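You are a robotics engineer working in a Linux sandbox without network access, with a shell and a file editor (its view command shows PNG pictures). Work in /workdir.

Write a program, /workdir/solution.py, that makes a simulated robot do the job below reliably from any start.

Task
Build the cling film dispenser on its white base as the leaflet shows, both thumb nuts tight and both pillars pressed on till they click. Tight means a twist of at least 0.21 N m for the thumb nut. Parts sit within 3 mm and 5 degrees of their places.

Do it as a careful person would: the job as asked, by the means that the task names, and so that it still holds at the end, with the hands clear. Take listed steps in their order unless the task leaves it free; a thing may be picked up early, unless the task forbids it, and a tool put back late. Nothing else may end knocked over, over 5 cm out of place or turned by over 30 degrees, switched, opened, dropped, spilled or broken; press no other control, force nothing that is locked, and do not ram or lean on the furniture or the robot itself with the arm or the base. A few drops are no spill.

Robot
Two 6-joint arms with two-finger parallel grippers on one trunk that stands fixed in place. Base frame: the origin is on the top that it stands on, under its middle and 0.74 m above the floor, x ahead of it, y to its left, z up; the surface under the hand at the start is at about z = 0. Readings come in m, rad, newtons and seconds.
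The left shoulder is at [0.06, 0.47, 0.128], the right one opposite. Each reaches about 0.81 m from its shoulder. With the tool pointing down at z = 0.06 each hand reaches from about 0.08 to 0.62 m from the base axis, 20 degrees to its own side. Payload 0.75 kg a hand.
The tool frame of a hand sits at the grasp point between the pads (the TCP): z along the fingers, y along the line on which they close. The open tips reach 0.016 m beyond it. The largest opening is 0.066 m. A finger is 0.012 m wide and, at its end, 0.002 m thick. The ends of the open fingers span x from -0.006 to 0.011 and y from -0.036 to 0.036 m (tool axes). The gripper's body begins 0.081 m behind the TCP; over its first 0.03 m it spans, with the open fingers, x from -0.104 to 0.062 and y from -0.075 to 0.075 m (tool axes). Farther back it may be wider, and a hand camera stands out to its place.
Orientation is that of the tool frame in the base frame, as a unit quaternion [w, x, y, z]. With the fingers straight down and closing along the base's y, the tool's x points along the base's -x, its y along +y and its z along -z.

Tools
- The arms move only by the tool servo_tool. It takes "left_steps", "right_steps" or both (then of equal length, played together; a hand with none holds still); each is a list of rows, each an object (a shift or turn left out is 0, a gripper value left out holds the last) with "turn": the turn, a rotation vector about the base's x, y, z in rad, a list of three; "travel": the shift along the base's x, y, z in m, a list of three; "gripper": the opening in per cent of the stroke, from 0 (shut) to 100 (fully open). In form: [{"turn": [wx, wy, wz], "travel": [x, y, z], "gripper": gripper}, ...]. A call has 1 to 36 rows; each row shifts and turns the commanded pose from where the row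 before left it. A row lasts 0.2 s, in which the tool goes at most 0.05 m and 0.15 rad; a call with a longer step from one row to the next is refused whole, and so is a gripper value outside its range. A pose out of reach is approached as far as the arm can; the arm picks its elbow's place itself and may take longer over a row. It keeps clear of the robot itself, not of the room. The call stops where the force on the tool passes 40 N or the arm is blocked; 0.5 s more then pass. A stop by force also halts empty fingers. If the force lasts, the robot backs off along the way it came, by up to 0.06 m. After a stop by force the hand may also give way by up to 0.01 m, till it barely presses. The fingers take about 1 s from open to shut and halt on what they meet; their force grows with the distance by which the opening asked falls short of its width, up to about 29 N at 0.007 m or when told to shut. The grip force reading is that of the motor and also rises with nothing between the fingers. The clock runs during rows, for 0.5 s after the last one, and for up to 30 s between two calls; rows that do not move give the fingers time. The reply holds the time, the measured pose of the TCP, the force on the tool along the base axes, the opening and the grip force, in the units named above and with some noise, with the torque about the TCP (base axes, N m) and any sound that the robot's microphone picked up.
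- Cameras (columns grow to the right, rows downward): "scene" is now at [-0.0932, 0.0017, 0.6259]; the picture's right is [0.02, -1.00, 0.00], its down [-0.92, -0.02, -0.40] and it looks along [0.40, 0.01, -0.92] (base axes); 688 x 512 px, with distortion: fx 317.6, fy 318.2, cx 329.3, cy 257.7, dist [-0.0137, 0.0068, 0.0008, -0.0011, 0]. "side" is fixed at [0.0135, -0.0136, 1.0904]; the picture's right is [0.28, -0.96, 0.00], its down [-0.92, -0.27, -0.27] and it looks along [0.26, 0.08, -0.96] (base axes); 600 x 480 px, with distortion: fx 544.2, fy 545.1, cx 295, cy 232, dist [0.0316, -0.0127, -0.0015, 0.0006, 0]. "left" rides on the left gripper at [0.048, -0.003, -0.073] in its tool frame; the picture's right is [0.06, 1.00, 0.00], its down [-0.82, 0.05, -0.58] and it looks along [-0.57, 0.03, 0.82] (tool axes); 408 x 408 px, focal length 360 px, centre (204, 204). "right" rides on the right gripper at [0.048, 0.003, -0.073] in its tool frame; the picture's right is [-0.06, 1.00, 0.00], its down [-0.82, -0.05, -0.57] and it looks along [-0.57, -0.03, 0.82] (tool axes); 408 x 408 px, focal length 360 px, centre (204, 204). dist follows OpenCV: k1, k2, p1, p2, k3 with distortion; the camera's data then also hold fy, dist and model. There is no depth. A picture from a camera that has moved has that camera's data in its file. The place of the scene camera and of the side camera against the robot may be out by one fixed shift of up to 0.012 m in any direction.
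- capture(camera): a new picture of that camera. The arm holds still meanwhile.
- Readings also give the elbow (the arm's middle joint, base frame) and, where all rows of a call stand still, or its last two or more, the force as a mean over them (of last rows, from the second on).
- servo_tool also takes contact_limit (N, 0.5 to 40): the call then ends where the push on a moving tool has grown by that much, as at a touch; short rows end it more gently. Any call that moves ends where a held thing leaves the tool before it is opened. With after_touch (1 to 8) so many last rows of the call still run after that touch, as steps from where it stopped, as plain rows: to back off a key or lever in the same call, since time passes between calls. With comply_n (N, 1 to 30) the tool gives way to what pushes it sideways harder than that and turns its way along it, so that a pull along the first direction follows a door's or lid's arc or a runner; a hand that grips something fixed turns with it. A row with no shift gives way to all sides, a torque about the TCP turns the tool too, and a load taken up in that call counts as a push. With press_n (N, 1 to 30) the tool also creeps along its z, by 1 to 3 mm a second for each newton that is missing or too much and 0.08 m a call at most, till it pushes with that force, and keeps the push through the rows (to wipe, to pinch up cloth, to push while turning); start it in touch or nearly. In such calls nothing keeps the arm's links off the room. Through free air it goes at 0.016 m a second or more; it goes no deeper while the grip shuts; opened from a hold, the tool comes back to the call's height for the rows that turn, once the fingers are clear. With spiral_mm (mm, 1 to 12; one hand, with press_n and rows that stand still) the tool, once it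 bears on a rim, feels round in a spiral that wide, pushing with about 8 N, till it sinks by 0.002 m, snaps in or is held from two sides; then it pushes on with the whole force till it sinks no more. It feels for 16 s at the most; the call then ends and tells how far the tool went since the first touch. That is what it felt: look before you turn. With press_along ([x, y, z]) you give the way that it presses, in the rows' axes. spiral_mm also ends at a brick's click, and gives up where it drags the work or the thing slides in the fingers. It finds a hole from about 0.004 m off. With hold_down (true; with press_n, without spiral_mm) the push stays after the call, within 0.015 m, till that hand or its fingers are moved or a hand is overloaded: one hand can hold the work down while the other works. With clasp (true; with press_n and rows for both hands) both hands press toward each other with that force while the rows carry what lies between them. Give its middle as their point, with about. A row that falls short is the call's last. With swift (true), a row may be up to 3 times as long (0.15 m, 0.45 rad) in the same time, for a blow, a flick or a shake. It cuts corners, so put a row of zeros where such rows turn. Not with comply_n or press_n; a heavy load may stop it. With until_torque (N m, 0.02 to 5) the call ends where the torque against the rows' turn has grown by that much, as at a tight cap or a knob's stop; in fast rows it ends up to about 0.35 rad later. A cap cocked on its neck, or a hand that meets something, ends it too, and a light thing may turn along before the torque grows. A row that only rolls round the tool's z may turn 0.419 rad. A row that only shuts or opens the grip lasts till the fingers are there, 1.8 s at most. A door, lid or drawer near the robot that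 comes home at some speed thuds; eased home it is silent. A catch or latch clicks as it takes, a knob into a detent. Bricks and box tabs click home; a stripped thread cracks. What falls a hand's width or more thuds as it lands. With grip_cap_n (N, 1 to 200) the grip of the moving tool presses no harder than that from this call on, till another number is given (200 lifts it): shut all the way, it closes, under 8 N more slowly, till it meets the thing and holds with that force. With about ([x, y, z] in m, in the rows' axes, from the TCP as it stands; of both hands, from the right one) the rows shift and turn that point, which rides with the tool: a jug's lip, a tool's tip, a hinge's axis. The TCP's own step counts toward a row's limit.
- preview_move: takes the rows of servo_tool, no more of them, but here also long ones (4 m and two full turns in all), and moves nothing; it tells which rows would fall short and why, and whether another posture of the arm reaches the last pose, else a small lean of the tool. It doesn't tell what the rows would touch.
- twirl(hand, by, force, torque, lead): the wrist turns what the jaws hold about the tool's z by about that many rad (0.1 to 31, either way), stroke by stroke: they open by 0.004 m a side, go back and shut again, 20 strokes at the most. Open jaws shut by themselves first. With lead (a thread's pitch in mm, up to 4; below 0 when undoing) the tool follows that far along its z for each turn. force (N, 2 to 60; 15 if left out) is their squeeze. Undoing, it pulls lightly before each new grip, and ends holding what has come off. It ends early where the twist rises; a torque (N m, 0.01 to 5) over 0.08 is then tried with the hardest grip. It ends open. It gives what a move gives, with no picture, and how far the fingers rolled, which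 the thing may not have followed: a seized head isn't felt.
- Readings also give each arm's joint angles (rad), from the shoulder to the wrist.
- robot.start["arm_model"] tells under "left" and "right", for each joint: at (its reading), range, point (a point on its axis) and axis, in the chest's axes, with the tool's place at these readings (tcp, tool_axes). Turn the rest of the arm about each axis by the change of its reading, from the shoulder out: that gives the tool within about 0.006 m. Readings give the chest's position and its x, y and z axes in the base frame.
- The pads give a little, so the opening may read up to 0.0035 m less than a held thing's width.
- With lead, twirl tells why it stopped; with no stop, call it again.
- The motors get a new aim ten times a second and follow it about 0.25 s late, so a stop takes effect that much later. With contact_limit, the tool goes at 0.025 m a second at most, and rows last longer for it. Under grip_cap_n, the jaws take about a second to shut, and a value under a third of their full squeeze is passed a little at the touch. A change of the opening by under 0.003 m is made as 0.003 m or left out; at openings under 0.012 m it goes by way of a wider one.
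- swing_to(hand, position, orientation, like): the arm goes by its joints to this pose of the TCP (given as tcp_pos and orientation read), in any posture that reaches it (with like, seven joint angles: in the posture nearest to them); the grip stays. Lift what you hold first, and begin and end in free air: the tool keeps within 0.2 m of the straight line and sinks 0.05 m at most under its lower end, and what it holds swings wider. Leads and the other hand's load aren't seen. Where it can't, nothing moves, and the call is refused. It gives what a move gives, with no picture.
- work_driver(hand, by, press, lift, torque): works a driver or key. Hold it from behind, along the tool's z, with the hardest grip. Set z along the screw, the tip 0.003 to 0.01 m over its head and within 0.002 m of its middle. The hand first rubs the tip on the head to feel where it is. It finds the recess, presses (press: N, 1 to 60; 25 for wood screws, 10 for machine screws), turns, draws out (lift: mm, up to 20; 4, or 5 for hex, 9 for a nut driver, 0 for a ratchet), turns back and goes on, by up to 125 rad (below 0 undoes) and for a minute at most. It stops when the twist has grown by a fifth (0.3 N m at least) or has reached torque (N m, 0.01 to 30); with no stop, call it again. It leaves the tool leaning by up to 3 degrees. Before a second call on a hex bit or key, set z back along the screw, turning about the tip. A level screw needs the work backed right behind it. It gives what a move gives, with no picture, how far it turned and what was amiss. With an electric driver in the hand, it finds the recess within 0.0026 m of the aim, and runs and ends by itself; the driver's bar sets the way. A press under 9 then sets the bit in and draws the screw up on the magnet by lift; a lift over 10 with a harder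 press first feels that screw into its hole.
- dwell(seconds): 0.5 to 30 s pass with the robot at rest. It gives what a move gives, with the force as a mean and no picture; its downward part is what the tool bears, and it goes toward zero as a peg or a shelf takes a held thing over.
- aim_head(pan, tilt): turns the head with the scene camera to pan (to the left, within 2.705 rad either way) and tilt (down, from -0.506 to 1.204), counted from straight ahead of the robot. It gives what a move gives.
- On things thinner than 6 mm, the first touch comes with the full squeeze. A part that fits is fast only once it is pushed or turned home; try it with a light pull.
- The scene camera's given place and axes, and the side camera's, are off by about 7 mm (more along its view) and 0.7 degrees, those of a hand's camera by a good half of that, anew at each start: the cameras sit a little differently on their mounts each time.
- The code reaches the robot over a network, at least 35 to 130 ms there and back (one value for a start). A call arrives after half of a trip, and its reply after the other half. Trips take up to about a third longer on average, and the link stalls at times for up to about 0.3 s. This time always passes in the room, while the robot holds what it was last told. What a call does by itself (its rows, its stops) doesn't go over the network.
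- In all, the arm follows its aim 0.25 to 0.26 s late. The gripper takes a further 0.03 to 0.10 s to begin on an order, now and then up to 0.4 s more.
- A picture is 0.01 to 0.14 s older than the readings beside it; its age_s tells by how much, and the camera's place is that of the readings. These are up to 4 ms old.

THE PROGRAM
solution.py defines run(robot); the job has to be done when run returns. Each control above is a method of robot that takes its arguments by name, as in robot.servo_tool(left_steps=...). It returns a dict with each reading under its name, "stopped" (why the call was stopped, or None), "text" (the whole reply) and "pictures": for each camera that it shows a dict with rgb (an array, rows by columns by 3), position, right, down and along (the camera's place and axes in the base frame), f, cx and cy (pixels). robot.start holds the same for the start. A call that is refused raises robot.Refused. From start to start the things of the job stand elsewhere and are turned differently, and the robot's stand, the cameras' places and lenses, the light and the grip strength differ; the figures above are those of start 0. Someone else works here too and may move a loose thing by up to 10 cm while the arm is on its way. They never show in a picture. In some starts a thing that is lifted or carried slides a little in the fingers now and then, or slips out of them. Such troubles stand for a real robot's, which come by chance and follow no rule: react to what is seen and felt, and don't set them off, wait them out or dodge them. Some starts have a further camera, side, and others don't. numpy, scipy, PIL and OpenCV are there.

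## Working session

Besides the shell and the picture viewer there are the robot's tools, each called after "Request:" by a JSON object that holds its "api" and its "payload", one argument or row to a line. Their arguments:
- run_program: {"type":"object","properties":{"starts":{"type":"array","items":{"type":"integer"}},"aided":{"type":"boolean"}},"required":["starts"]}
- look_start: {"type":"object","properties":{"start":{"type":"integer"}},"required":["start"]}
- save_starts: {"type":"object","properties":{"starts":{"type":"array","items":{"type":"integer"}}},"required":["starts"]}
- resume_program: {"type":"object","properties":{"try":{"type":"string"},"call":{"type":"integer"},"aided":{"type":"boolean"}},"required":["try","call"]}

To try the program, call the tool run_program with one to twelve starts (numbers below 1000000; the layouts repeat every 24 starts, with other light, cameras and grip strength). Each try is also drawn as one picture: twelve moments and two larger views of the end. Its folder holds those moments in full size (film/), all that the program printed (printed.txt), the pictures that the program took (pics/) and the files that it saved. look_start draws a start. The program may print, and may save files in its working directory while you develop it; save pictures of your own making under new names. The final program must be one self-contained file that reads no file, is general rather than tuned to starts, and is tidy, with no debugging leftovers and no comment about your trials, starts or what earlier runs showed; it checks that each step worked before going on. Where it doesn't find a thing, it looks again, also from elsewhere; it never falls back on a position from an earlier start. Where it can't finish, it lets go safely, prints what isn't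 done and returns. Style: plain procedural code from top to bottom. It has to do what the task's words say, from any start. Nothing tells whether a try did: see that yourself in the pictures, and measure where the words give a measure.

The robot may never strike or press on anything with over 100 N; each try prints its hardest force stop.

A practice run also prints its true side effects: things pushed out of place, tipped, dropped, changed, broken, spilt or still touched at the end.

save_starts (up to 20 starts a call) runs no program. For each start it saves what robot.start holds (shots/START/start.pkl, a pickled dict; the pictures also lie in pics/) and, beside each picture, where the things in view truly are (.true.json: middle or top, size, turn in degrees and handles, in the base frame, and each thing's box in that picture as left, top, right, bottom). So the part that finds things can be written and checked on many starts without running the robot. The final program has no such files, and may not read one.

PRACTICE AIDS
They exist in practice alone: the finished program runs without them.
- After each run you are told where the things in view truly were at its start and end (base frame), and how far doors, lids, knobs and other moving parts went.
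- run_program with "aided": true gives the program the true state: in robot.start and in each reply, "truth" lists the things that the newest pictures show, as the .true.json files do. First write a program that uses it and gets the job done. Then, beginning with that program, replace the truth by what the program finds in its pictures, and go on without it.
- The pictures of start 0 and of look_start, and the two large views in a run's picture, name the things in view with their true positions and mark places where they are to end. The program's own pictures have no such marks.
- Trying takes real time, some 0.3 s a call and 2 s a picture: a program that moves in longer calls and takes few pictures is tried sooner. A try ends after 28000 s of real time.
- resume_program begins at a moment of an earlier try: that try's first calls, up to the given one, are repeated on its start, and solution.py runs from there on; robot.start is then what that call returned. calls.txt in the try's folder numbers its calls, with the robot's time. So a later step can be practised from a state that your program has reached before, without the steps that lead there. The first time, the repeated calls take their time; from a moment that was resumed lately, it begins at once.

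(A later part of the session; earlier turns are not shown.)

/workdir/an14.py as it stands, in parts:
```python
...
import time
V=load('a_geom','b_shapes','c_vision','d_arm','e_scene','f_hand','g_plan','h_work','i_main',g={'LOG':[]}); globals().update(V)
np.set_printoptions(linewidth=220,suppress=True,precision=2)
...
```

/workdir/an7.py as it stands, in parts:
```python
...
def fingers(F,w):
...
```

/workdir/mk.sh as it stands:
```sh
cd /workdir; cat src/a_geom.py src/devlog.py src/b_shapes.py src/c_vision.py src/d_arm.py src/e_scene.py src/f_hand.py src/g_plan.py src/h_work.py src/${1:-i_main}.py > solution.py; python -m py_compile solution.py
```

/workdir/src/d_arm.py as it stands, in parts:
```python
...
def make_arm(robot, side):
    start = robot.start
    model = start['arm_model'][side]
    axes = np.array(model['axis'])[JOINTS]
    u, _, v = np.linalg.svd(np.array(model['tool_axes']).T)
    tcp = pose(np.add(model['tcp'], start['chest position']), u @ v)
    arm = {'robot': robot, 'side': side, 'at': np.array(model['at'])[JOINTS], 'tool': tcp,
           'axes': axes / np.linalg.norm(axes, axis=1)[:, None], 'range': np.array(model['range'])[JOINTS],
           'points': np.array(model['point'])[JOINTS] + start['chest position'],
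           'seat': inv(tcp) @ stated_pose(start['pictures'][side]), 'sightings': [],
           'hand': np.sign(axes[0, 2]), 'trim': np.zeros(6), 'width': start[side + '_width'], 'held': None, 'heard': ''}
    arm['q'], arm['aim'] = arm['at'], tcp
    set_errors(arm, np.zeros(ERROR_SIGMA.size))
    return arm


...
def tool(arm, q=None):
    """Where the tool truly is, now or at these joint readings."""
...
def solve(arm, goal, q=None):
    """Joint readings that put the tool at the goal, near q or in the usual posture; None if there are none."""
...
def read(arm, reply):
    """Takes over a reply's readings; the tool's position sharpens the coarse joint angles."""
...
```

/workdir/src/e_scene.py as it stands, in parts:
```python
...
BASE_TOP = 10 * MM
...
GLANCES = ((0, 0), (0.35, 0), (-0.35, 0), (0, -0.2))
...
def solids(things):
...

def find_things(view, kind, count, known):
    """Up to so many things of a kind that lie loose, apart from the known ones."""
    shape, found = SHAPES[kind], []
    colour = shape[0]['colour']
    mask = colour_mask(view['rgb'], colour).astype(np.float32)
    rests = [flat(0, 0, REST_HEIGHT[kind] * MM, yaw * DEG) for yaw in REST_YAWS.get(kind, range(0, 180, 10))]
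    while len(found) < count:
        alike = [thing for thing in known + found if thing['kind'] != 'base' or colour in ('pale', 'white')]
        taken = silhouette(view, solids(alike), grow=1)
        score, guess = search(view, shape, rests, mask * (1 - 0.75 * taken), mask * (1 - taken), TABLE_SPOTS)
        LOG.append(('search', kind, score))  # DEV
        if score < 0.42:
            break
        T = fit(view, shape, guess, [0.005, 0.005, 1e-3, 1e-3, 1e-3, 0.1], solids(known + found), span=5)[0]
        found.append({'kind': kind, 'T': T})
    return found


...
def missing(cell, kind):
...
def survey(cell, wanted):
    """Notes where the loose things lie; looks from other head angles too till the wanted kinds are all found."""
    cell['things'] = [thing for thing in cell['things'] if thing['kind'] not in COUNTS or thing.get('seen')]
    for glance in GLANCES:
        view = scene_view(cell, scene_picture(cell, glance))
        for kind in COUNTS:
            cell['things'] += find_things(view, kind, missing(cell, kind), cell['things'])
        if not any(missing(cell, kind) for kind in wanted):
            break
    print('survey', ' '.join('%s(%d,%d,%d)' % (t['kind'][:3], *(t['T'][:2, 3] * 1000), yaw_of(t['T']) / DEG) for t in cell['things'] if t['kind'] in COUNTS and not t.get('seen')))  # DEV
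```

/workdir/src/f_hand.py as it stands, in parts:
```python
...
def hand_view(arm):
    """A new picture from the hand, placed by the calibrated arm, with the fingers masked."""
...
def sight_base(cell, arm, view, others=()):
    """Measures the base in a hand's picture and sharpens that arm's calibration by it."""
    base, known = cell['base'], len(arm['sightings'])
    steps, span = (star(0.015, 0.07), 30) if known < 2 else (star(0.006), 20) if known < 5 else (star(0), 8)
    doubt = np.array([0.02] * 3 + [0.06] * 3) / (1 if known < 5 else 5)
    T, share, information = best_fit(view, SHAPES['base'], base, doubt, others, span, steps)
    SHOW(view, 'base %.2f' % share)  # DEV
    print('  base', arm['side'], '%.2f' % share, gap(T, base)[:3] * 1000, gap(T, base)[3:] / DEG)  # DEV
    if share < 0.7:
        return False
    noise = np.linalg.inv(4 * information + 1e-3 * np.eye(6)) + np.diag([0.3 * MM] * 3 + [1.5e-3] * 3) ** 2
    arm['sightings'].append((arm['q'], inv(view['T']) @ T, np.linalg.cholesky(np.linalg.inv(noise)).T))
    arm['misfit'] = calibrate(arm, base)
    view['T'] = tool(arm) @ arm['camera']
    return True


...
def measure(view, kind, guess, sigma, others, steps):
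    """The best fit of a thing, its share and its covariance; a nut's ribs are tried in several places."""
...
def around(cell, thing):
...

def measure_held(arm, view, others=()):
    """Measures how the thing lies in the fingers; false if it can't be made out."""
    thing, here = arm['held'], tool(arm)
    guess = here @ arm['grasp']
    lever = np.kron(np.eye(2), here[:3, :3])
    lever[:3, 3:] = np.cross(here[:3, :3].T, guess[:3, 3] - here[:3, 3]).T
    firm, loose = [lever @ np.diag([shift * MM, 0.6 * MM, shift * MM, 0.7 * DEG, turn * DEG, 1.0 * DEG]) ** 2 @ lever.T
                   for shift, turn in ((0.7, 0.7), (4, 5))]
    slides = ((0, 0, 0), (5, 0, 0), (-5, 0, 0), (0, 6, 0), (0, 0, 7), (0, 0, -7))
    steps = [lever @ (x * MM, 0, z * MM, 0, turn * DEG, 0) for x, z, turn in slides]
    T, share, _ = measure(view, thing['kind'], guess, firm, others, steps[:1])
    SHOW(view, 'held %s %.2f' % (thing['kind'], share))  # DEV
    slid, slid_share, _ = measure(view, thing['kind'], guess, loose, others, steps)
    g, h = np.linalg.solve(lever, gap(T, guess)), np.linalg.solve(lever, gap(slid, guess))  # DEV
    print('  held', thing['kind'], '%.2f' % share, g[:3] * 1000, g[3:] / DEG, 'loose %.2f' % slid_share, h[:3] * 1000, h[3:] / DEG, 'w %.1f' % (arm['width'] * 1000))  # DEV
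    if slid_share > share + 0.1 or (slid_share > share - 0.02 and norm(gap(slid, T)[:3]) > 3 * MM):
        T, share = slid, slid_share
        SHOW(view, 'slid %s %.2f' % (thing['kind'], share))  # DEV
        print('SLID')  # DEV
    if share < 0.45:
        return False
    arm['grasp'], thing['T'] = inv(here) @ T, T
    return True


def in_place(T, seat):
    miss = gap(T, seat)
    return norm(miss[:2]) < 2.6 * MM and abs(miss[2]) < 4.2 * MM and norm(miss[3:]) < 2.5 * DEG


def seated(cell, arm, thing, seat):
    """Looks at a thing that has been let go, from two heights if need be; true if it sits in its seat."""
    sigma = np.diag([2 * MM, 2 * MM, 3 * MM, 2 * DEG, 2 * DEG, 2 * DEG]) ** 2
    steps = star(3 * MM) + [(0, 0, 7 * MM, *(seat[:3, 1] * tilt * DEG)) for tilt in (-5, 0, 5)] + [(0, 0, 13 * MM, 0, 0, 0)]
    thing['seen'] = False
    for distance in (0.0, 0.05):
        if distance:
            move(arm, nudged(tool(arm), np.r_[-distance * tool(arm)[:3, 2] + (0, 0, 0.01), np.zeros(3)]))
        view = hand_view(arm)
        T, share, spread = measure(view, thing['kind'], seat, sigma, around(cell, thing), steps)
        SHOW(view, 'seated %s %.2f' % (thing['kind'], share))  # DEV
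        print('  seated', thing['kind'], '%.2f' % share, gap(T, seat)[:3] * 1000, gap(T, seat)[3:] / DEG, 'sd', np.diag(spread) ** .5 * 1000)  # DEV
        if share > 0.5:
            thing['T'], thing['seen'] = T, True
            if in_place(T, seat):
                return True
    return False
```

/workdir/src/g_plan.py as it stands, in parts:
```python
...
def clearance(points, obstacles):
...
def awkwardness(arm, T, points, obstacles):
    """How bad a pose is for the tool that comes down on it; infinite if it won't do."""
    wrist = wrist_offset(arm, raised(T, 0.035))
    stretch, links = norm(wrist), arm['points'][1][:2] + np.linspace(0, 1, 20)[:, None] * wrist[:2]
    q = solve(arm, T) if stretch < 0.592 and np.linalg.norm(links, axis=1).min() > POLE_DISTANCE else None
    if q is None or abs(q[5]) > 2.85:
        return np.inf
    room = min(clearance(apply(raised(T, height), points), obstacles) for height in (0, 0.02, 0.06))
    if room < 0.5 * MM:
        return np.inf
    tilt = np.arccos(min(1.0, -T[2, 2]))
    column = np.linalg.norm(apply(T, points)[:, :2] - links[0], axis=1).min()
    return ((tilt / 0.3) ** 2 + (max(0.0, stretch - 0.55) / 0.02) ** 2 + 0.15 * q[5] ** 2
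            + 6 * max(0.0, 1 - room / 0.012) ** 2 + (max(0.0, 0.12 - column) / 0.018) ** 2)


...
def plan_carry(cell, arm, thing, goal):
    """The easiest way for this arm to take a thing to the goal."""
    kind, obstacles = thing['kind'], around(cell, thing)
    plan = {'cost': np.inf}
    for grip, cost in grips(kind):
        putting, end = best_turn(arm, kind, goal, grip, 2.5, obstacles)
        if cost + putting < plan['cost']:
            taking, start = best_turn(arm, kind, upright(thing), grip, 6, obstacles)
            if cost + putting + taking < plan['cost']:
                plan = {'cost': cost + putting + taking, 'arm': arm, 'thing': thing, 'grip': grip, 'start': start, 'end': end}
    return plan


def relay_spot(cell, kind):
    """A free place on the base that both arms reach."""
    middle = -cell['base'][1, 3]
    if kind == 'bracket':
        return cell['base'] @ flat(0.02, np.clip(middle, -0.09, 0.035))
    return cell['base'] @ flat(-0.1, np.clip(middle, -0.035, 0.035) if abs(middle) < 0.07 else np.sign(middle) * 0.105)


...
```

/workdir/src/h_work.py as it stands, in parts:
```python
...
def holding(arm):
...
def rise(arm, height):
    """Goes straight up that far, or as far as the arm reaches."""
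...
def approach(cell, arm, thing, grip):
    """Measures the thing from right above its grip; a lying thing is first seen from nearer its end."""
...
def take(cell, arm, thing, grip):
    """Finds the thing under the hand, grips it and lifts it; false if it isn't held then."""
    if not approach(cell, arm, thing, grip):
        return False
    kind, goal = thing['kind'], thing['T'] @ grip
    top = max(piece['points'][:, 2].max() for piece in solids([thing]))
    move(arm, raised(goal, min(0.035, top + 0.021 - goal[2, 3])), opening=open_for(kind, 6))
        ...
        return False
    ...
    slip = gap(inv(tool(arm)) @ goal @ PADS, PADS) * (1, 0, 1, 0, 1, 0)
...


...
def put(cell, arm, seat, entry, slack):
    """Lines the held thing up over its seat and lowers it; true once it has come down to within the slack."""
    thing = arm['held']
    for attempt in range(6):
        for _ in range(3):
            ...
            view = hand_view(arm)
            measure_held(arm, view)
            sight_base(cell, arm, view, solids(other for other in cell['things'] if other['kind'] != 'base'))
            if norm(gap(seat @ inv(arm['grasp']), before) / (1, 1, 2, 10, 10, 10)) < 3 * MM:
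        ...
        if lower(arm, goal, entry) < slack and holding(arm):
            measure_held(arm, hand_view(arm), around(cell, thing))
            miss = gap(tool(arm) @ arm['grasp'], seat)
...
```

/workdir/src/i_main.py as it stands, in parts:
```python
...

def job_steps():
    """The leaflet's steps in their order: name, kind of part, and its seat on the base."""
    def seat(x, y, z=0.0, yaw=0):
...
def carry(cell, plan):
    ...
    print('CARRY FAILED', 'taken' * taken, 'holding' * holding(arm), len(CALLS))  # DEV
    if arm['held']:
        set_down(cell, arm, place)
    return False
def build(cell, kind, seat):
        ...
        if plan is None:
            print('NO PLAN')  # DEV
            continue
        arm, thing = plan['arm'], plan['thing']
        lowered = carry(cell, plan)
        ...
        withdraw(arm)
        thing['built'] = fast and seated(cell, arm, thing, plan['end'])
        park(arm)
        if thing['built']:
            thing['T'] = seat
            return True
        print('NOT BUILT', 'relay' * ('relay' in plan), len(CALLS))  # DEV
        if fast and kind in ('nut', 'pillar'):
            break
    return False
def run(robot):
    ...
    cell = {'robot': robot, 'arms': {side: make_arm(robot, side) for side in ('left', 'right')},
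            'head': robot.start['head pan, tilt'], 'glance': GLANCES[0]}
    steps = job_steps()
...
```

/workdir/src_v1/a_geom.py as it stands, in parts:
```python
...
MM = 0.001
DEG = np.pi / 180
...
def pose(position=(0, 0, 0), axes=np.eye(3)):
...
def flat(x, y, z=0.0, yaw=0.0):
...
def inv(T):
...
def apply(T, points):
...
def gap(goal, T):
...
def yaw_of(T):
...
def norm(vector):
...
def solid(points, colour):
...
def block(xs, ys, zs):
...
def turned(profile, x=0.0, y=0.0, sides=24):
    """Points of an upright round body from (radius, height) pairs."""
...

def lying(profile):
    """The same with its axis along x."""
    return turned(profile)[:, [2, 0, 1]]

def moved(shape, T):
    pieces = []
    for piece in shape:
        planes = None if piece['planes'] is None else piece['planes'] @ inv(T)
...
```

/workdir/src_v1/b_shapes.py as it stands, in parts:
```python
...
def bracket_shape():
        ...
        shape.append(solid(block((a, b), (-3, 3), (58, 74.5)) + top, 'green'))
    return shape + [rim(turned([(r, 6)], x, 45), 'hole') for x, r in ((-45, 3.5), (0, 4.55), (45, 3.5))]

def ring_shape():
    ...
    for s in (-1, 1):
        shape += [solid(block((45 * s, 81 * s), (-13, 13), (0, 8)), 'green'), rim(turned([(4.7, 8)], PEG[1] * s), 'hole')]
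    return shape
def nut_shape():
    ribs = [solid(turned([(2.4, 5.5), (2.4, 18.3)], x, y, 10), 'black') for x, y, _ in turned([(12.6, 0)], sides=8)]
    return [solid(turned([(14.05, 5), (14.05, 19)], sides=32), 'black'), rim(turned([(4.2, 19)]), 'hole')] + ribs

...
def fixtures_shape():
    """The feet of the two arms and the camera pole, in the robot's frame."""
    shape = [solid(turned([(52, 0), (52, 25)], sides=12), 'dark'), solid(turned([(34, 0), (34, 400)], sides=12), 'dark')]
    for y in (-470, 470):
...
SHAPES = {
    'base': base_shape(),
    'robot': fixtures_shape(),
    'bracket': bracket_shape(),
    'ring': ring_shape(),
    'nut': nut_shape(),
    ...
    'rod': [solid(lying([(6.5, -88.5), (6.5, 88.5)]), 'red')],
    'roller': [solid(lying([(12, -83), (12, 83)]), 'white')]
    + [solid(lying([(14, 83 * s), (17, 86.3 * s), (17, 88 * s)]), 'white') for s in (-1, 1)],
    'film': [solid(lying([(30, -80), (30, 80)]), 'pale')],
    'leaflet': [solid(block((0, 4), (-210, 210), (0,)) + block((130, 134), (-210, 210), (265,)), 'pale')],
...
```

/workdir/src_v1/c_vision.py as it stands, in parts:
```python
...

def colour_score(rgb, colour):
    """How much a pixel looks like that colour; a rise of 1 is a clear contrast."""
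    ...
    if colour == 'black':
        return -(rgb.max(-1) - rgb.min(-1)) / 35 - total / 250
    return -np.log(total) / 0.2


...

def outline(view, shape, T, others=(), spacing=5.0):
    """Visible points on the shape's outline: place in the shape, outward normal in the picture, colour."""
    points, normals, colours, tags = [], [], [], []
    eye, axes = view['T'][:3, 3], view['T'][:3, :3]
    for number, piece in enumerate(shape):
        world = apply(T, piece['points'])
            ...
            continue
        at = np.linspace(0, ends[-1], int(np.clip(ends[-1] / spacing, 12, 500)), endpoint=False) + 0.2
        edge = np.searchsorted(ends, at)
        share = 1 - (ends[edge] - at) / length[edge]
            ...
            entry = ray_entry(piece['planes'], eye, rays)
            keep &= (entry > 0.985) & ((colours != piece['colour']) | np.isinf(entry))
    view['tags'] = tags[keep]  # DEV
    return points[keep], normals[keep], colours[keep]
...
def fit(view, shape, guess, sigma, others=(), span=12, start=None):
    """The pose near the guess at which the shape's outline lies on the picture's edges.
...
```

View /workdir/v/a.png

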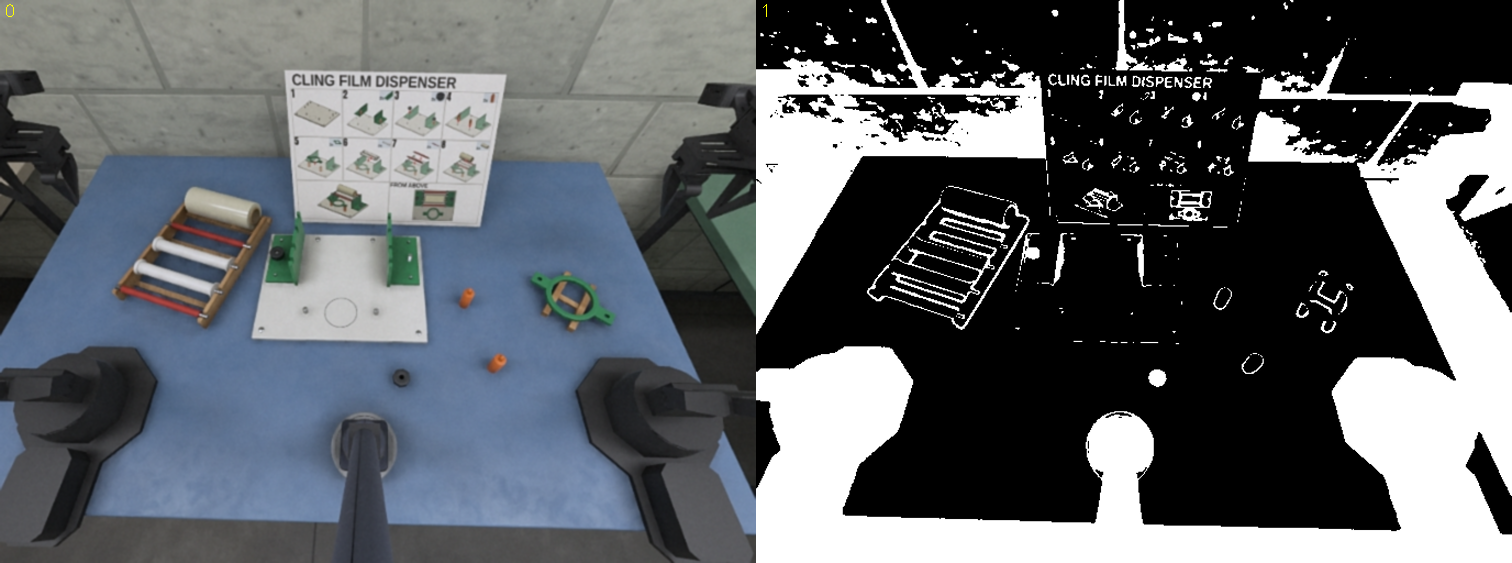

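```bash
cd /workdir; cp -r src src_v2; python - <<'E'
import re
def sub(f,a,b,n=1):
    s=open('src/'+f+'.py').read(); assert s.count(a)>=1,(f,a); open('src/'+f+'.py','w').write(s.replace(a,b) if n==0 else s.replace(a,b,n))
sub('a_geom','''def lying(profile):
    """The same with its axis along x."""
    return turned(profile)[:, [2, 0, 1]]''','''def lying(profile, sides=24):
    """The same with its axis along x."""
    return turned(profile, sides=sides)[:, [2, 0, 1]]''')
sub('b_shapes',"[(2.4, 5.5), (2.4, 18.3)]","[(2.4, 7.3), (2.4, 18.3)]")
sub('b_shapes',"[(14.05, 5), (14.05, 19)]","[(14.05, 7), (14.05, 19)]")
sub('b_shapes','''    """The feet of the two arms and the camera pole, in the robot's frame."""
    shape = [solid(turned([(52, 0), (52, 25)], sides=12), 'dark'), solid(turned([(34, 0), (34, 400)], sides=12), 'dark')]''','''    """The feet of the two arms and of the camera pole, in the robot's frame."""
    shape = [solid(turned([(52, 0), (52, 25)], sides=12), 'dark')]''')
sub('b_shapes',"""    'roller': [solid(lying([(12, -83), (12, 83)]), 'white')]
    + [solid(lying([(14, 83 * s), (17, 86.3 * s), (17, 88 * s)]), 'white') for s in (-1, 1)],
    'film': [solid(lying([(30, -80), (30, 80)]), 'pale')],""","""    'roller': [solid(lying([(12, -82), (12, 82)]), 'white')]
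    + [solid(lying([(14, 82 * s), (17, 85.3 * s), (17, 87 * s)]), 'white') for s in (-1, 1)],
    'film': [solid(lying([(30, -77.3), (30, 77.3)], 48), 'white')],
    'pole': [solid(turned([(34, 0), (34, 400)], sides=12), 'dark')],""")
sub('c_vision',"""        return -(rgb.max(-1) - rgb.min(-1)) / 35 - total / 250
    return -np.log(total) / 0.2
""","""        return -(rgb.max(-1) - rgb.min(-1)) / total / 0.1 - np.log(total) / 0.8
    if colour == 'bore':
        return -np.log(total) / 0.2 - 8 * colour_score(rgb, 'green')
    return -np.log(total) / 0.2
""")
sub('b_shapes',"x, 45), 'hole')","x, 45), 'bore')")
sub('b_shapes',"PEG[1] * s), 'hole')","PEG[1] * s), 'bore')")
sub('c_vision',"def outline(view, shape, T, others=(), spacing=5.0):","def outline(view, shape, T, others=()):")
sub('c_vision',"""        at = np.linspace(0, ends[-1], int(np.clip(ends[-1] / spacing, 12, 500)), endpoint=False) + 0.2
""","""        spacing = 2.5 if piece['colour'] == 'bore' else 5
        at = np.linspace(0, ends[-1], int(np.clip(ends[-1] / spacing, 12, 500)), endpoint=False) + 0.2
""")
sub('c_vision',"""            keep &= (entry > 0.985) & ((colours != piece['colour']) | np.isinf(entry))
""","""            alike = np.isin(colours, LIGHT) if piece['colour'] in LIGHT else colours == piece['colour']
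            keep &= (entry > 0.985) & (~alike | np.isinf(entry))
""")
sub('c_vision','''def colour_score(rgb, colour):''','''LIGHT = ('pale', 'white')


def colour_score(rgb, colour):''')
s=open('src/c_vision.py').read()
s=''.join(l for l in s.splitlines(True) if not ('tags' in l and '# DEV' in l)).replace("points, normals, colours, tags = [], [], [], []","points, normals, colours = [], [], []").replace("for number, piece in enumerate(shape):","for piece in shape:").replace("information\n\n\n\ndef search","information\n\n\ndef search")
open('src/c_vision.py','w').write(s)
sub('d_arm',"'held': None, 'heard': ''}","'held': None, 'heard': '', 'shunned': []}")

# scene
sub('e_scene','''def find_things(view, kind, count, known):
    """Up to so many things of a kind that lie loose, apart from the known ones."""
    shape, found = SHAPES[kind], []''','''def over_base(cell, T):
    x, y, _ = np.abs(apply(inv(cell['base']), T[:3, 3]))
    return x < 0.1235 and y < 0.164


def at_height(T, eye, height):
    """T slid along the line of sight to that height."""
    ray = T[:3, 3] - eye
    return pose(T[:3, 3] + ray * (height - T[2, 3]) / ray[2], T[:3, :3])


def find_things(cell, view, kind):
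    """The things of a kind that lie loose and aren't noted yet; places that twice proved empty don't count."""
    shape, found, count = SHAPES[kind], [], missing(cell, kind)
    known = cell['things'] + [a for a in cell['misses'] if a['kind'] == kind
                              and sum(norm(gap(a['T'], b['T'])[:2]) < 0.012 for b in cell['misses']) > 1]''')
sub('e_scene',"""        T = fit(view, shape, guess, [0.005, 0.005, 1e-3, 1e-3, 1e-3, 0.1], solids(known + found), span=5)[0]
        found.append({'kind': kind, 'T': T})""","""        if guess[2, 3] < BASE_TOP and over_base(cell, guess):
            guess = at_height(guess, view['T'][:3, 3], BASE_TOP)
        T = fit(view, shape, guess, [0.005, 0.005, 1e-3, 1e-3, 1e-3, 0.1], solids(known + found), span=5)[0]
        found.append({'kind': kind, 'T': T, 'doubt': 1 - score})""")
sub('e_scene',"colour in ('pale', 'white')]","colour in LIGHT]")
sub('e_scene',"find_things(view, kind, missing(cell, kind), cell['things'])","find_things(cell, view, kind)")
sub('e_scene',"'%s(%d,%d,%d)' % (t['kind'][:3], *(t['T'][:2, 3] * 1000), yaw_of(t['T']) / DEG)","'%s(%d,%d,%d;%.1f)' % (t['kind'][:3], *(t['T'][:2, 3] * 1000), yaw_of(t['T']) / DEG, t['doubt'])")

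# hand
s=open('src/f_hand.py').read()
a=s.index('def measure_held'); b=s.index('def in_place')
s=s[:a]+'''def fit_held(cell, arm, view, doubt, steps):
    """The held thing's pose in the tool, and its share; doubt and steps are in the tool's axes, in mm and degrees."""
    thing, here = arm['held'], tool(arm)
    guess = here @ arm['grasp']
    lever = np.kron(np.eye(2), here[:3, :3])
    lever[:3, 3:] = np.cross(here[:3, :3].T, guess[:3, 3] - here[:3, 3]).T
    lever *= np.repeat((MM, DEG), 3)
    sigma = lever @ np.diag(doubt) ** 2 @ lever.T
    T, share, _ = measure(view, thing['kind'], guess, sigma, around(cell, thing), [lever @ step for step in steps])
    g = np.linalg.solve(lever, gap(T, guess)); print('   fit_held', thing['kind'], doubt[0], '%.2f' % share, g[:3], g[3:], 'w %.1f' % (arm['width'] * 1000))  # DEV
    SHOW(view, 'held %s %s %.2f' % (thing['kind'], doubt[0], share))  # DEV
    return inv(here) @ T, share


def note_grasp(cell, arm):
    """Measures how a thing that has just been gripped lies in the fingers."""
    steps = [(0, y, 0, 0, 0, 0) for y in (0, 0.8, -0.8)]
    grasp, share = fit_held(cell, arm, hand_view(arm), (0.7, 0.6, 0.7, 0.7, 0.7, 1.0), steps)
    if share > 0.5:
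        arm['grasp'] = grasp


def check_grasp(cell, arm, view):
    """Measures the held thing again, since it may have slid or swung between the pads."""
    slides = ((0, 0, 0), (5, 0, 0), (-5, 0, 0), (0, 6, 0), (0, 0, 7), (0, 0, -7), (0, 6, 7), (0, 6, -7))
    grasp, share = fit_held(cell, arm, view, (0.4, 0.25, 0.4, 0.25, 0.4, 0.3), [np.zeros(6)])
    slid, slid_share = fit_held(cell, arm, view, (4, 0.25, 4, 0.25, 5, 0.3), [(x, 0, z, 0, turn, 0) for x, z, turn in slides])
    if slid_share > share + (0.04 if norm(gap(slid, grasp)[:3]) > 2 * MM else 0.12):
        grasp, share = slid, slid_share
        print('SLID', len(CALLS))  # DEV
    if share > 0.5:
        arm['grasp'] = grasp
    arm['held']['T'] = tool(arm) @ arm['grasp']


'''+s[b:]
open('src/f_hand.py','w').write(s)
sub('f_hand','''    """Looks at a thing that has been let go, from two heights if need be; true if it sits in its seat."""''','''    """Looks at a thing that has been let go, from two heights if need be; true if it is seen in its seat."""''')
sub('h_work',"""        return False
    return rise(arm, 0.045) and holding(arm)""","""        return False
    note_grasp(cell, arm)
    return rise(arm, 0.045) and holding(arm)""")
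sub('h_work',"            measure_held(arm, view)\n","            check_grasp(cell, arm, view)\n")
sub('h_work',"measure_held(arm, hand_view(arm), around(cell, thing))","check_grasp(cell, arm, hand_view(arm))")
sub('h_work','''    thing = arm['held']
    for attempt in range(6):''','''    for attempt in range(6):''')
sub('h_work',"""    if not approach(cell, arm, thing, grip):
        return False
""","""    if not approach(cell, arm, thing, grip):
        cell['misses'].append(dict(thing))
        return False
""")
# plan
sub('g_plan',"""            + 6 * max(0.0, 1 - room / 0.012) ** 2 + (max(0.0, 0.12 - column) / 0.018) ** 2)""","""            + 6 * max(0.0, 1 - room / 0.012) ** 2 + (max(0.0, 0.12 - column) / 0.018) ** 2
            + 1.5 * sum(norm(gap(T, failed) / (1, 1, 1, 10, 10, 10)) < 0.015 for failed in arm['shunned']))""")
sub('g_plan',"kind, obstacles = thing['kind'], around(cell, thing)\n    plan = {'cost': np.inf}","kind, obstacles = thing['kind'], around(cell, thing) + SHAPES['pole']\n    plan = {'cost': np.inf}")
s=open('src/g_plan.py').read()
a=s.index('def relay_spot')
s=s[:a]+'''def is_free(cell, thing, T):
    """Whether the thing has room to stand there."""
    points = np.vstack([piece['points'] for piece in SHAPES[thing['kind']]])
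    low, high = points.min(0), points.max(0)
    footprint = block(np.linspace(low[0], high[0], 12), np.linspace(low[1], high[1], 8), (9 * MM, 15 * MM))
    return clearance(apply(T, footprint), around(cell, thing)) > 5 * MM


def relay_spots(cell, kind):
    """Places on the base that both arms reach, the handiest first."""
    middle = -cell['base'][1, 3]
    if kind == 'bracket':
        spots = [(x, np.clip(middle, -0.09, 0.035)) for x in (0.02, -0.01)]
    else:
        spots = [(-0.1, np.clip(middle, -0.035, 0.035) if abs(middle) < 0.07 else np.sign(middle) * 0.105)]
        spots += [(x, np.clip(middle, -0.035, 0.035)) for x in (-0.1, -0.05, 0.0)]
    return [cell['base'] @ flat(*spot) for spot in spots]


def choose(cell, kind, seat):
    """The next carry: into the seat, or to a relay spot if no one arm does that well; None if there is none."""
    loose = [thing for thing in cell['things'] if thing['kind'] == kind and not thing.get('built')]
    begun = [thing for thing in loose if thing.get('seen') or over_base(cell, thing['T'])]

    def best(goals):
        plans = [plan_carry(cell, arm, thing, goal) for thing in begun or loose
                 for goal in goals(thing)[:1] for arm in cell['arms'].values()]
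        return min(plans, key=lambda plan: plan['cost'] + 4 * plan.get('thing', {}).get('doubt', 0), default={'cost': np.inf})

    plan = best(lambda thing: [seat])
    if (plan['cost'] == np.inf or (plan['cost'] > 9 and not begun)) and kind in ('bracket', 'nut', 'pillar'):
        relay = best(lambda thing: [spot for spot in relay_spots(cell, kind) if is_free(cell, thing, spot)])
        if relay['cost'] + 5 < plan['cost']:
            plan = dict(relay, relay=True)
    return plan if plan['cost'] < np.inf else None
'''
open('src/g_plan.py','w').write(s)
sub('i_main',"""    if arm['held']:
        set_down""","""    arm['shunned'].append(plan['end' if taken else 'start'] @ plan['grip'])
    if arm['held']:
        set_down""")
sub('i_main',"""            print('NO PLAN')  # DEV
""","""            print('NO PLAN')  # DEV
            cell['misses'] = []
""")
sub('i_main',"""        thing['built'] = fast and seated(cell, arm, thing, plan['end'])
""","""        thing['built'] = fast and (seated(cell, arm, thing, plan['end']) or (kind in FASTENED and not thing['seen']))
""")
sub('i_main',"kind in ('nut', 'pillar'):\n            break","kind in FASTENED:\n            break")
sub('i_main',"def job_steps","FASTENED = ('nut', 'pillar')\n\n\ndef job_steps")
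sub('i_main',"'glance': GLANCES[0]}","'glance': GLANCES[0], 'misses': []}")
open('src/devlog.py','w').write('''import pickle, time, traceback, builtins
LOG, CALLS, IMS, TRACE = [], [], [], []
def print(*a):
    s = ' '.join(map(str, a)); TRACE.append(s)
    if s.startswith(('Not done', 'The disp', 'Trace', 'A move')): builtins.print(s)
class Spy:
    def __init__(s, robot): s.r = robot; s.start = robot.start; s.Refused = robot.Refused; CALLS.append(('start', {}, robot.start))
    def __getattr__(s, name):
        def f(**kw):
            r = getattr(s.r, name)(**kw); CALLS.append((name, kw, r))
            extra = [x for x in r['text'].split('\\n') if not x.startswith(('time', 'left_', 'right_', 'chest', 'head', 'left joints', 'right joints', 'taken'))]
            if extra: print('   >>', len(CALLS) - 1, name, extra)
            return r
        return f
def SHOW(view, tag):
    IMS.append((len(CALLS) - 1, tag, dict(view, rgb=np.clip(view['rgb'], 0, 255).astype(np.uint8))))
def dump(cell=None):
    open('trace.txt', 'w').write('\\n'.join(TRACE) + '\\n')
    if cell:
        cell = dict(cell, robot=None, arms={k: dict(a, robot=None) for k, a in cell['arms'].items()})
    pickle.dump((CALLS, LOG, IMS, cell), open('log.pkl', 'wb'))
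''')
E
bash mk.sh; cat an13.py an14.py; df -h /workdir | tail -1; du -sh runs/013_start5
```

```text
from tools import *
import time
V=load('a_geom','b_shapes','c_vision','d_arm','e_scene',g={'LOG':[]}); globals().update(V)
np.set_printoptions(linewidth=220,suppress=True,precision=0)
NM={'side bracket':'bracket','cup ring':'ring','thumb nut':'nut','guide rod':'rod','narrow film roll':'film'}
ims=[]
for i in map(int,sys.argv[1:]):
    st=pickle.load(open(f'shots/{i}/start.pkl','rb')); p=st['pictures']['scene']; t0=time.time()
    r=find_base(p)
    if r is None: print(i,'no base'); continue
    B,E,W=r; v=make_view(p,stated_pose(p)@E,W); Lf=find_leaflet(v,B); known=[{'kind':'robot','T':np.eye(4)},{'kind':'base','T':B},{'kind':'leaflet','T':Lf}]; LOG.clear(); o=''
    tr=truth(i); lf=[t for t in tr if t['name']=='leaflet']
    for k,n in COUNTS.items():
        f=find_things(v,k,n,known); known+=f
        for x in f:
            c=apply(x['T'],(0,.03,0) if k=='bracket' else (0,0,0)); d=min([np.hypot(*(c[:2]-t['centre'][:2])) for t in tr if NM.get(t['name'],t['name'])==k]+[.999])
            o+=' %s %d'%(k[:3],d*1000)
    print(i,B[:2,3]*1000,'leaf',(Lf[:2,3]-lf[0]['centre'][:2])*1000 if lf else '',o,np.array([l[2] for l in LOG])*100,'%.1fs'%(time.time()-t0))
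    im=np.clip(v['rgb'],0,255).astype(np.uint8)
    for x in known: cv2.drawContours(im,cv2.findContours(silhouette(v,solids([x])),cv2.RETR_LIST,cv2.CHAIN_APPROX_NONE)[0],-1,(255,0,255),1)
    ims.append(im[:400])
sheet(ims[:6],'v/a.png',cols=2)
from tools import *
import time
V=load('a_geom','b_shapes','c_vision','d_arm','e_scene','f_hand','g_plan','h_work','i_main',g={'LOG':[]}); globals().update(V)
np.set_printoptions(linewidth=220,suppress=True,precision=2)
NM={'side bracket':'bracket','cup ring':'ring','thumb nut':'nut','guide rod':'rod','narrow film roll':'film'}
class R: pass
def make_cell(i):
    st=pickle.load(open(f'shots/{i}/start.pkl','rb')); p=st['pictures']['scene']
    B,E,W=find_base(p); v=make_view(p,stated_pose(p)@E,W)
    r=R(); r.start=st
    things=[{'kind':'robot','T':np.eye(4)},{'kind':'base','T':B},{'kind':'leaflet','T':find_leaflet(v,B)}]
    for t in truth(i):
        k=NM.get(t['name'],t['name'])
        if k not in COUNTS: continue
        c=t['centre']; yaw=t['yaw']*DEG
        if k=='bracket': continue
        things.append({'kind':k,'T':flat(c[0],c[1],REST_HEIGHT[k]*MM,yaw)})
    things+=find_things(v,'bracket',2,things)
    return {'base':B,'things':things,'arms':{s:make_arm(r,s) for s in('left','right')}}
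if __name__=='__main__':
  for i in map(int,sys.argv[1:]):
    cell=make_cell(i); B=cell['base']; o='%d (%d,%d,%d) '%(i,*(B[:2,3]*1000),yaw_of(B)/DEG); t0=time.time()
    for name,kind,seat in job_steps():
        o+=kind[:3]+' '
        for k in range(3):
            p=choose(cell,kind,B@seat)
            if p is None: o+='NONE|'; break
            o+='%s%.0f/%d'%(p['arm']['side'][0],p['cost'],round(np.arcsin(p['grip'][0,2]*np.sign(-p['grip'][0,0]))/DEG))+('o' if (kind=='rod' and p['grip'][0,3]<-.02) or (kind=='ring' and p['grip'][0,3]>0) else '')
            p['thing']['T']=p['end']; p['thing']['seen']=True
            if 'relay' in p: o+='>'
            else: p['thing']['built']=True; o+='|'; break
    print(o,'%.0fs'%(time.time()-t0),flush=True)
/dev/vda        252G  3.2G   78G   4% /
173M	runs/013_start5
```

```bash
cd /workdir; python - <<'E'
s=open('src/i_main.py').read().replace("            thing['T'] = seat\n","            thing['T'], thing['seen'] = seat, True\n"); open('src/i_main.py','w').write(s)
s=open('an14.py').read().replace("    things+=find_things(v,'bracket',2,things)\n    return {'base':B,'things':things,'arms':{s:make_arm(r,s) for s in('left','right')}}","    cell={'base':B,'things':things,'misses':[],'arms':{s:make_arm(r,s) for s in('left','right')}}\n    things+=find_things(cell,v,'bracket')\n    return cell"); open('an14.py','w').write(s)
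E
bash mk.sh; python an14.py 0 1 2 3 4 5 6 7 8 9 10 11 & python an14.py 12 13 14 15 16 17 18 19 20 21 22 23; wait
```

```text
0 (316,89,0) bra r1/10>l1/10|bra r2/10|nut l7/-24|nut r6/-12|pil l3/12|pil r0/0|rin r3/8|rol l0/0|rol l1/0|rod l3/0|rod l2/0|fil l0/0| 6s
12 (310,-6,0) bra r1/10>l1/10|bra r0/0|nut r2/0>l4/0|nut r2/0|pil r1/12|pil r0/0|rin r3/8|rol l1/10|rol l1/10|rod l8/20|rod l2/0|fil l3/10| 9s
1 (298,-45,0) bra r7/20|bra r0/0|nut r2/0>l4/0|nut r2/0|pil r0/0|pil r0/0|rin r3/-8|rol l3/10|rol l2/10|rod l12/20o|rod l3/10|fil l5/20| 9s
13 (322,56,0) bra r1/10>l1/10|bra r1/10|nut r2/0>l4/0|nut r2/0|pil l2/12|pil r0/0|rin r3/8|rol l1/0|rol l1/0|rod l5/10|rod l2/0|fil l1/0| 8s
2 (315,43,0) bra r1/10>l1/10|bra r0/0|nut l6/-24|nut r2/0|pil r4/24|pil r0/0|rin r2/-8|rol l1/0|rol l1/0|rod l5/10|rod l2/0|fil l1/10| 6s
14 (308,39,0) bra r1/10>l1/10|bra r0/0|nut l7/-24|nut r2/0|pil r4/12|pil r0/0|rin r2/-8|rol l1/0|rol l1/0|rod l5/10|rod l2/0|fil l1/10| 7s
3 (304,47,0) bra r1/10>l1/10|bra r0/0|nut l4/-12|nut r2/0|pil l4/12|pil r0/0|rin r3/-8|rol l1/0|rol l1/0|rod l4/10|rod l2/0|fil l1/0| 6s
15 (319,52,0) bra r1/10>l1/10|bra r1/0|nut r2/0>l4/0|nut r2/0|pil l4/24|pil r0/0|rin r2/-8|rol l1/0|rol l1/0|rod l5/10|rod l2/0|fil l1/0| 8s
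4 (314,41,0) bra r1/10>l1/10|bra NONE|nut l4/-12|nut r0/0|pil r4/24|pil r0/0|rin r2/-8|rol l1/0|rol l1/0|rod l5/10|rod l5/0|fil l1/10| 6s
16 (309,-56,0) bra r6/20|bra r0/0|nut r2/0>l4/0|nut r3/0|pil r0/0|pil r0/0|rin r2/-8|rol l4/20|rol l3/10|rod l14/28|rod l4/10|fil l6/20| 9s
5 (301,60,0) bra r1/10>l1/10|bra NONE|nut r2/0>l4/0|nut r0/0|pil r4/24|pil r0/0|rin r2/-8|rol l0/0|rol l1/0|rod l4/0|rod l2/0|fil l0/0| 7s
17 (305,-47,0) bra r8/28|bra r0/0|nut r2/0>l4/0|nut r2/0|pil r0/0|pil r0/0|rin r3/-8|rol l3/10|rol l2/10|rod l12/28|rod l3/10|fil l5/20| 8s
6 (315,-50,0) bra r8/28|bra r0/0|nut l8/-24|nut r2/0|pil r0/0|pil r0/0|rin r2/-8|rol l4/20|rol l2/10|rod l14/28|rod l4/10|fil l6/20| 6s
18 (312,-61,0) bra r6/20|bra r0/0|nut l7/-24|nut r2/0|pil r0/0|pil r0/0|rin r2/-8|rol l4/20|rol l3/10|rod l15/28|rod l4/10|fil l6/20| 6s
7 (306,46,0) bra r1/10>l1/10|bra r0/0|nut r2/0>l4/0|nut r2/0|pil l1/12|pil r0/0|rin r2/-8|rol l1/0|rol l1/0|rod l4/10|rod l3/0|fil l1/0| 9s
19 (310,45,0) bra r1/10>l1/10|bra r0/0|nut r2/0>l4/0|nut r2/0|pil r4/24|pil r0/0|rin r2/-8|rol l1/0|rol l1/0|rod l5/10|rod l2/0|fil l1/0| 8s
8 (308,48,0) bra r1/10>l1/10|bra r1/10|nut l7/-24|nut r2/0|pil r4/24|pil r0/0|rin r3/-8|rol l1/0|rol l1/0|rod l5/10|rod l2/0|fil l1/0| 6s
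20 (307,104,0) bra r2/10>l1/0|bra r4/20|nut l6/12|nut r2/0|pil l4/24|pil r0/0|rin r3/8|rol l0/0|rol l1/0|rod l3/0|rod l2/0|fil l1/0| 6s
9 (310,48,0) bra r1/10>l1/10|bra r4/-20|nut l6/-12|nut r2/0|pil l0/0|pil r0/0|rin r3/-8|rol l0/0|rol l1/0|rod l4/10|rod l2/0|fil l1/0| 6s
21 (319,49,0) bra r1/10>l1/10|bra r1/0|nut l3/-12|nut r2/0|pil l0/0|pil r0/0|rin r3/8|rol l1/0|rol l1/0|rod l5/10|rod l2/0|fil l1/10| 6s
10 (315,96,0) bra r2/10>l1/10|bra r3/10|nut l5/12|nut r2/0|pil l0/0|pil r0/0|rin r3/8|rol l0/0|rol l1/0|rod l3/0|rod l2/0|fil l0/0| 6s
22 (306,90,0) bra r1/10>l1/10|bra r2/10|nut l4/-12|nut r2/0|pil l0/0|pil r0/0|rin r3/8|rol l0/0|rol l1/0|rod l3/0|rod l2/0|fil l0/0| 6s
11 (305,56,0) bra r1/-10>l1/10|bra r1/0|nut l4/-12|nut r2/0|pil r4/24|pil r0/0|rin r2/-8|rol l0/0|rol l1/0|rod l4/10|rod l2/0|fil l0/0| 6s
23 (315,47,0) bra r1/10>l1/10|bra r1/10|nut r2/0>l4/0|nut r2/0|pil r4/24|pil r0/0|rin r3/8|rol l1/0|rol l1/0|rod l5/10|rod l3/0|fil l1/0| 8s
```

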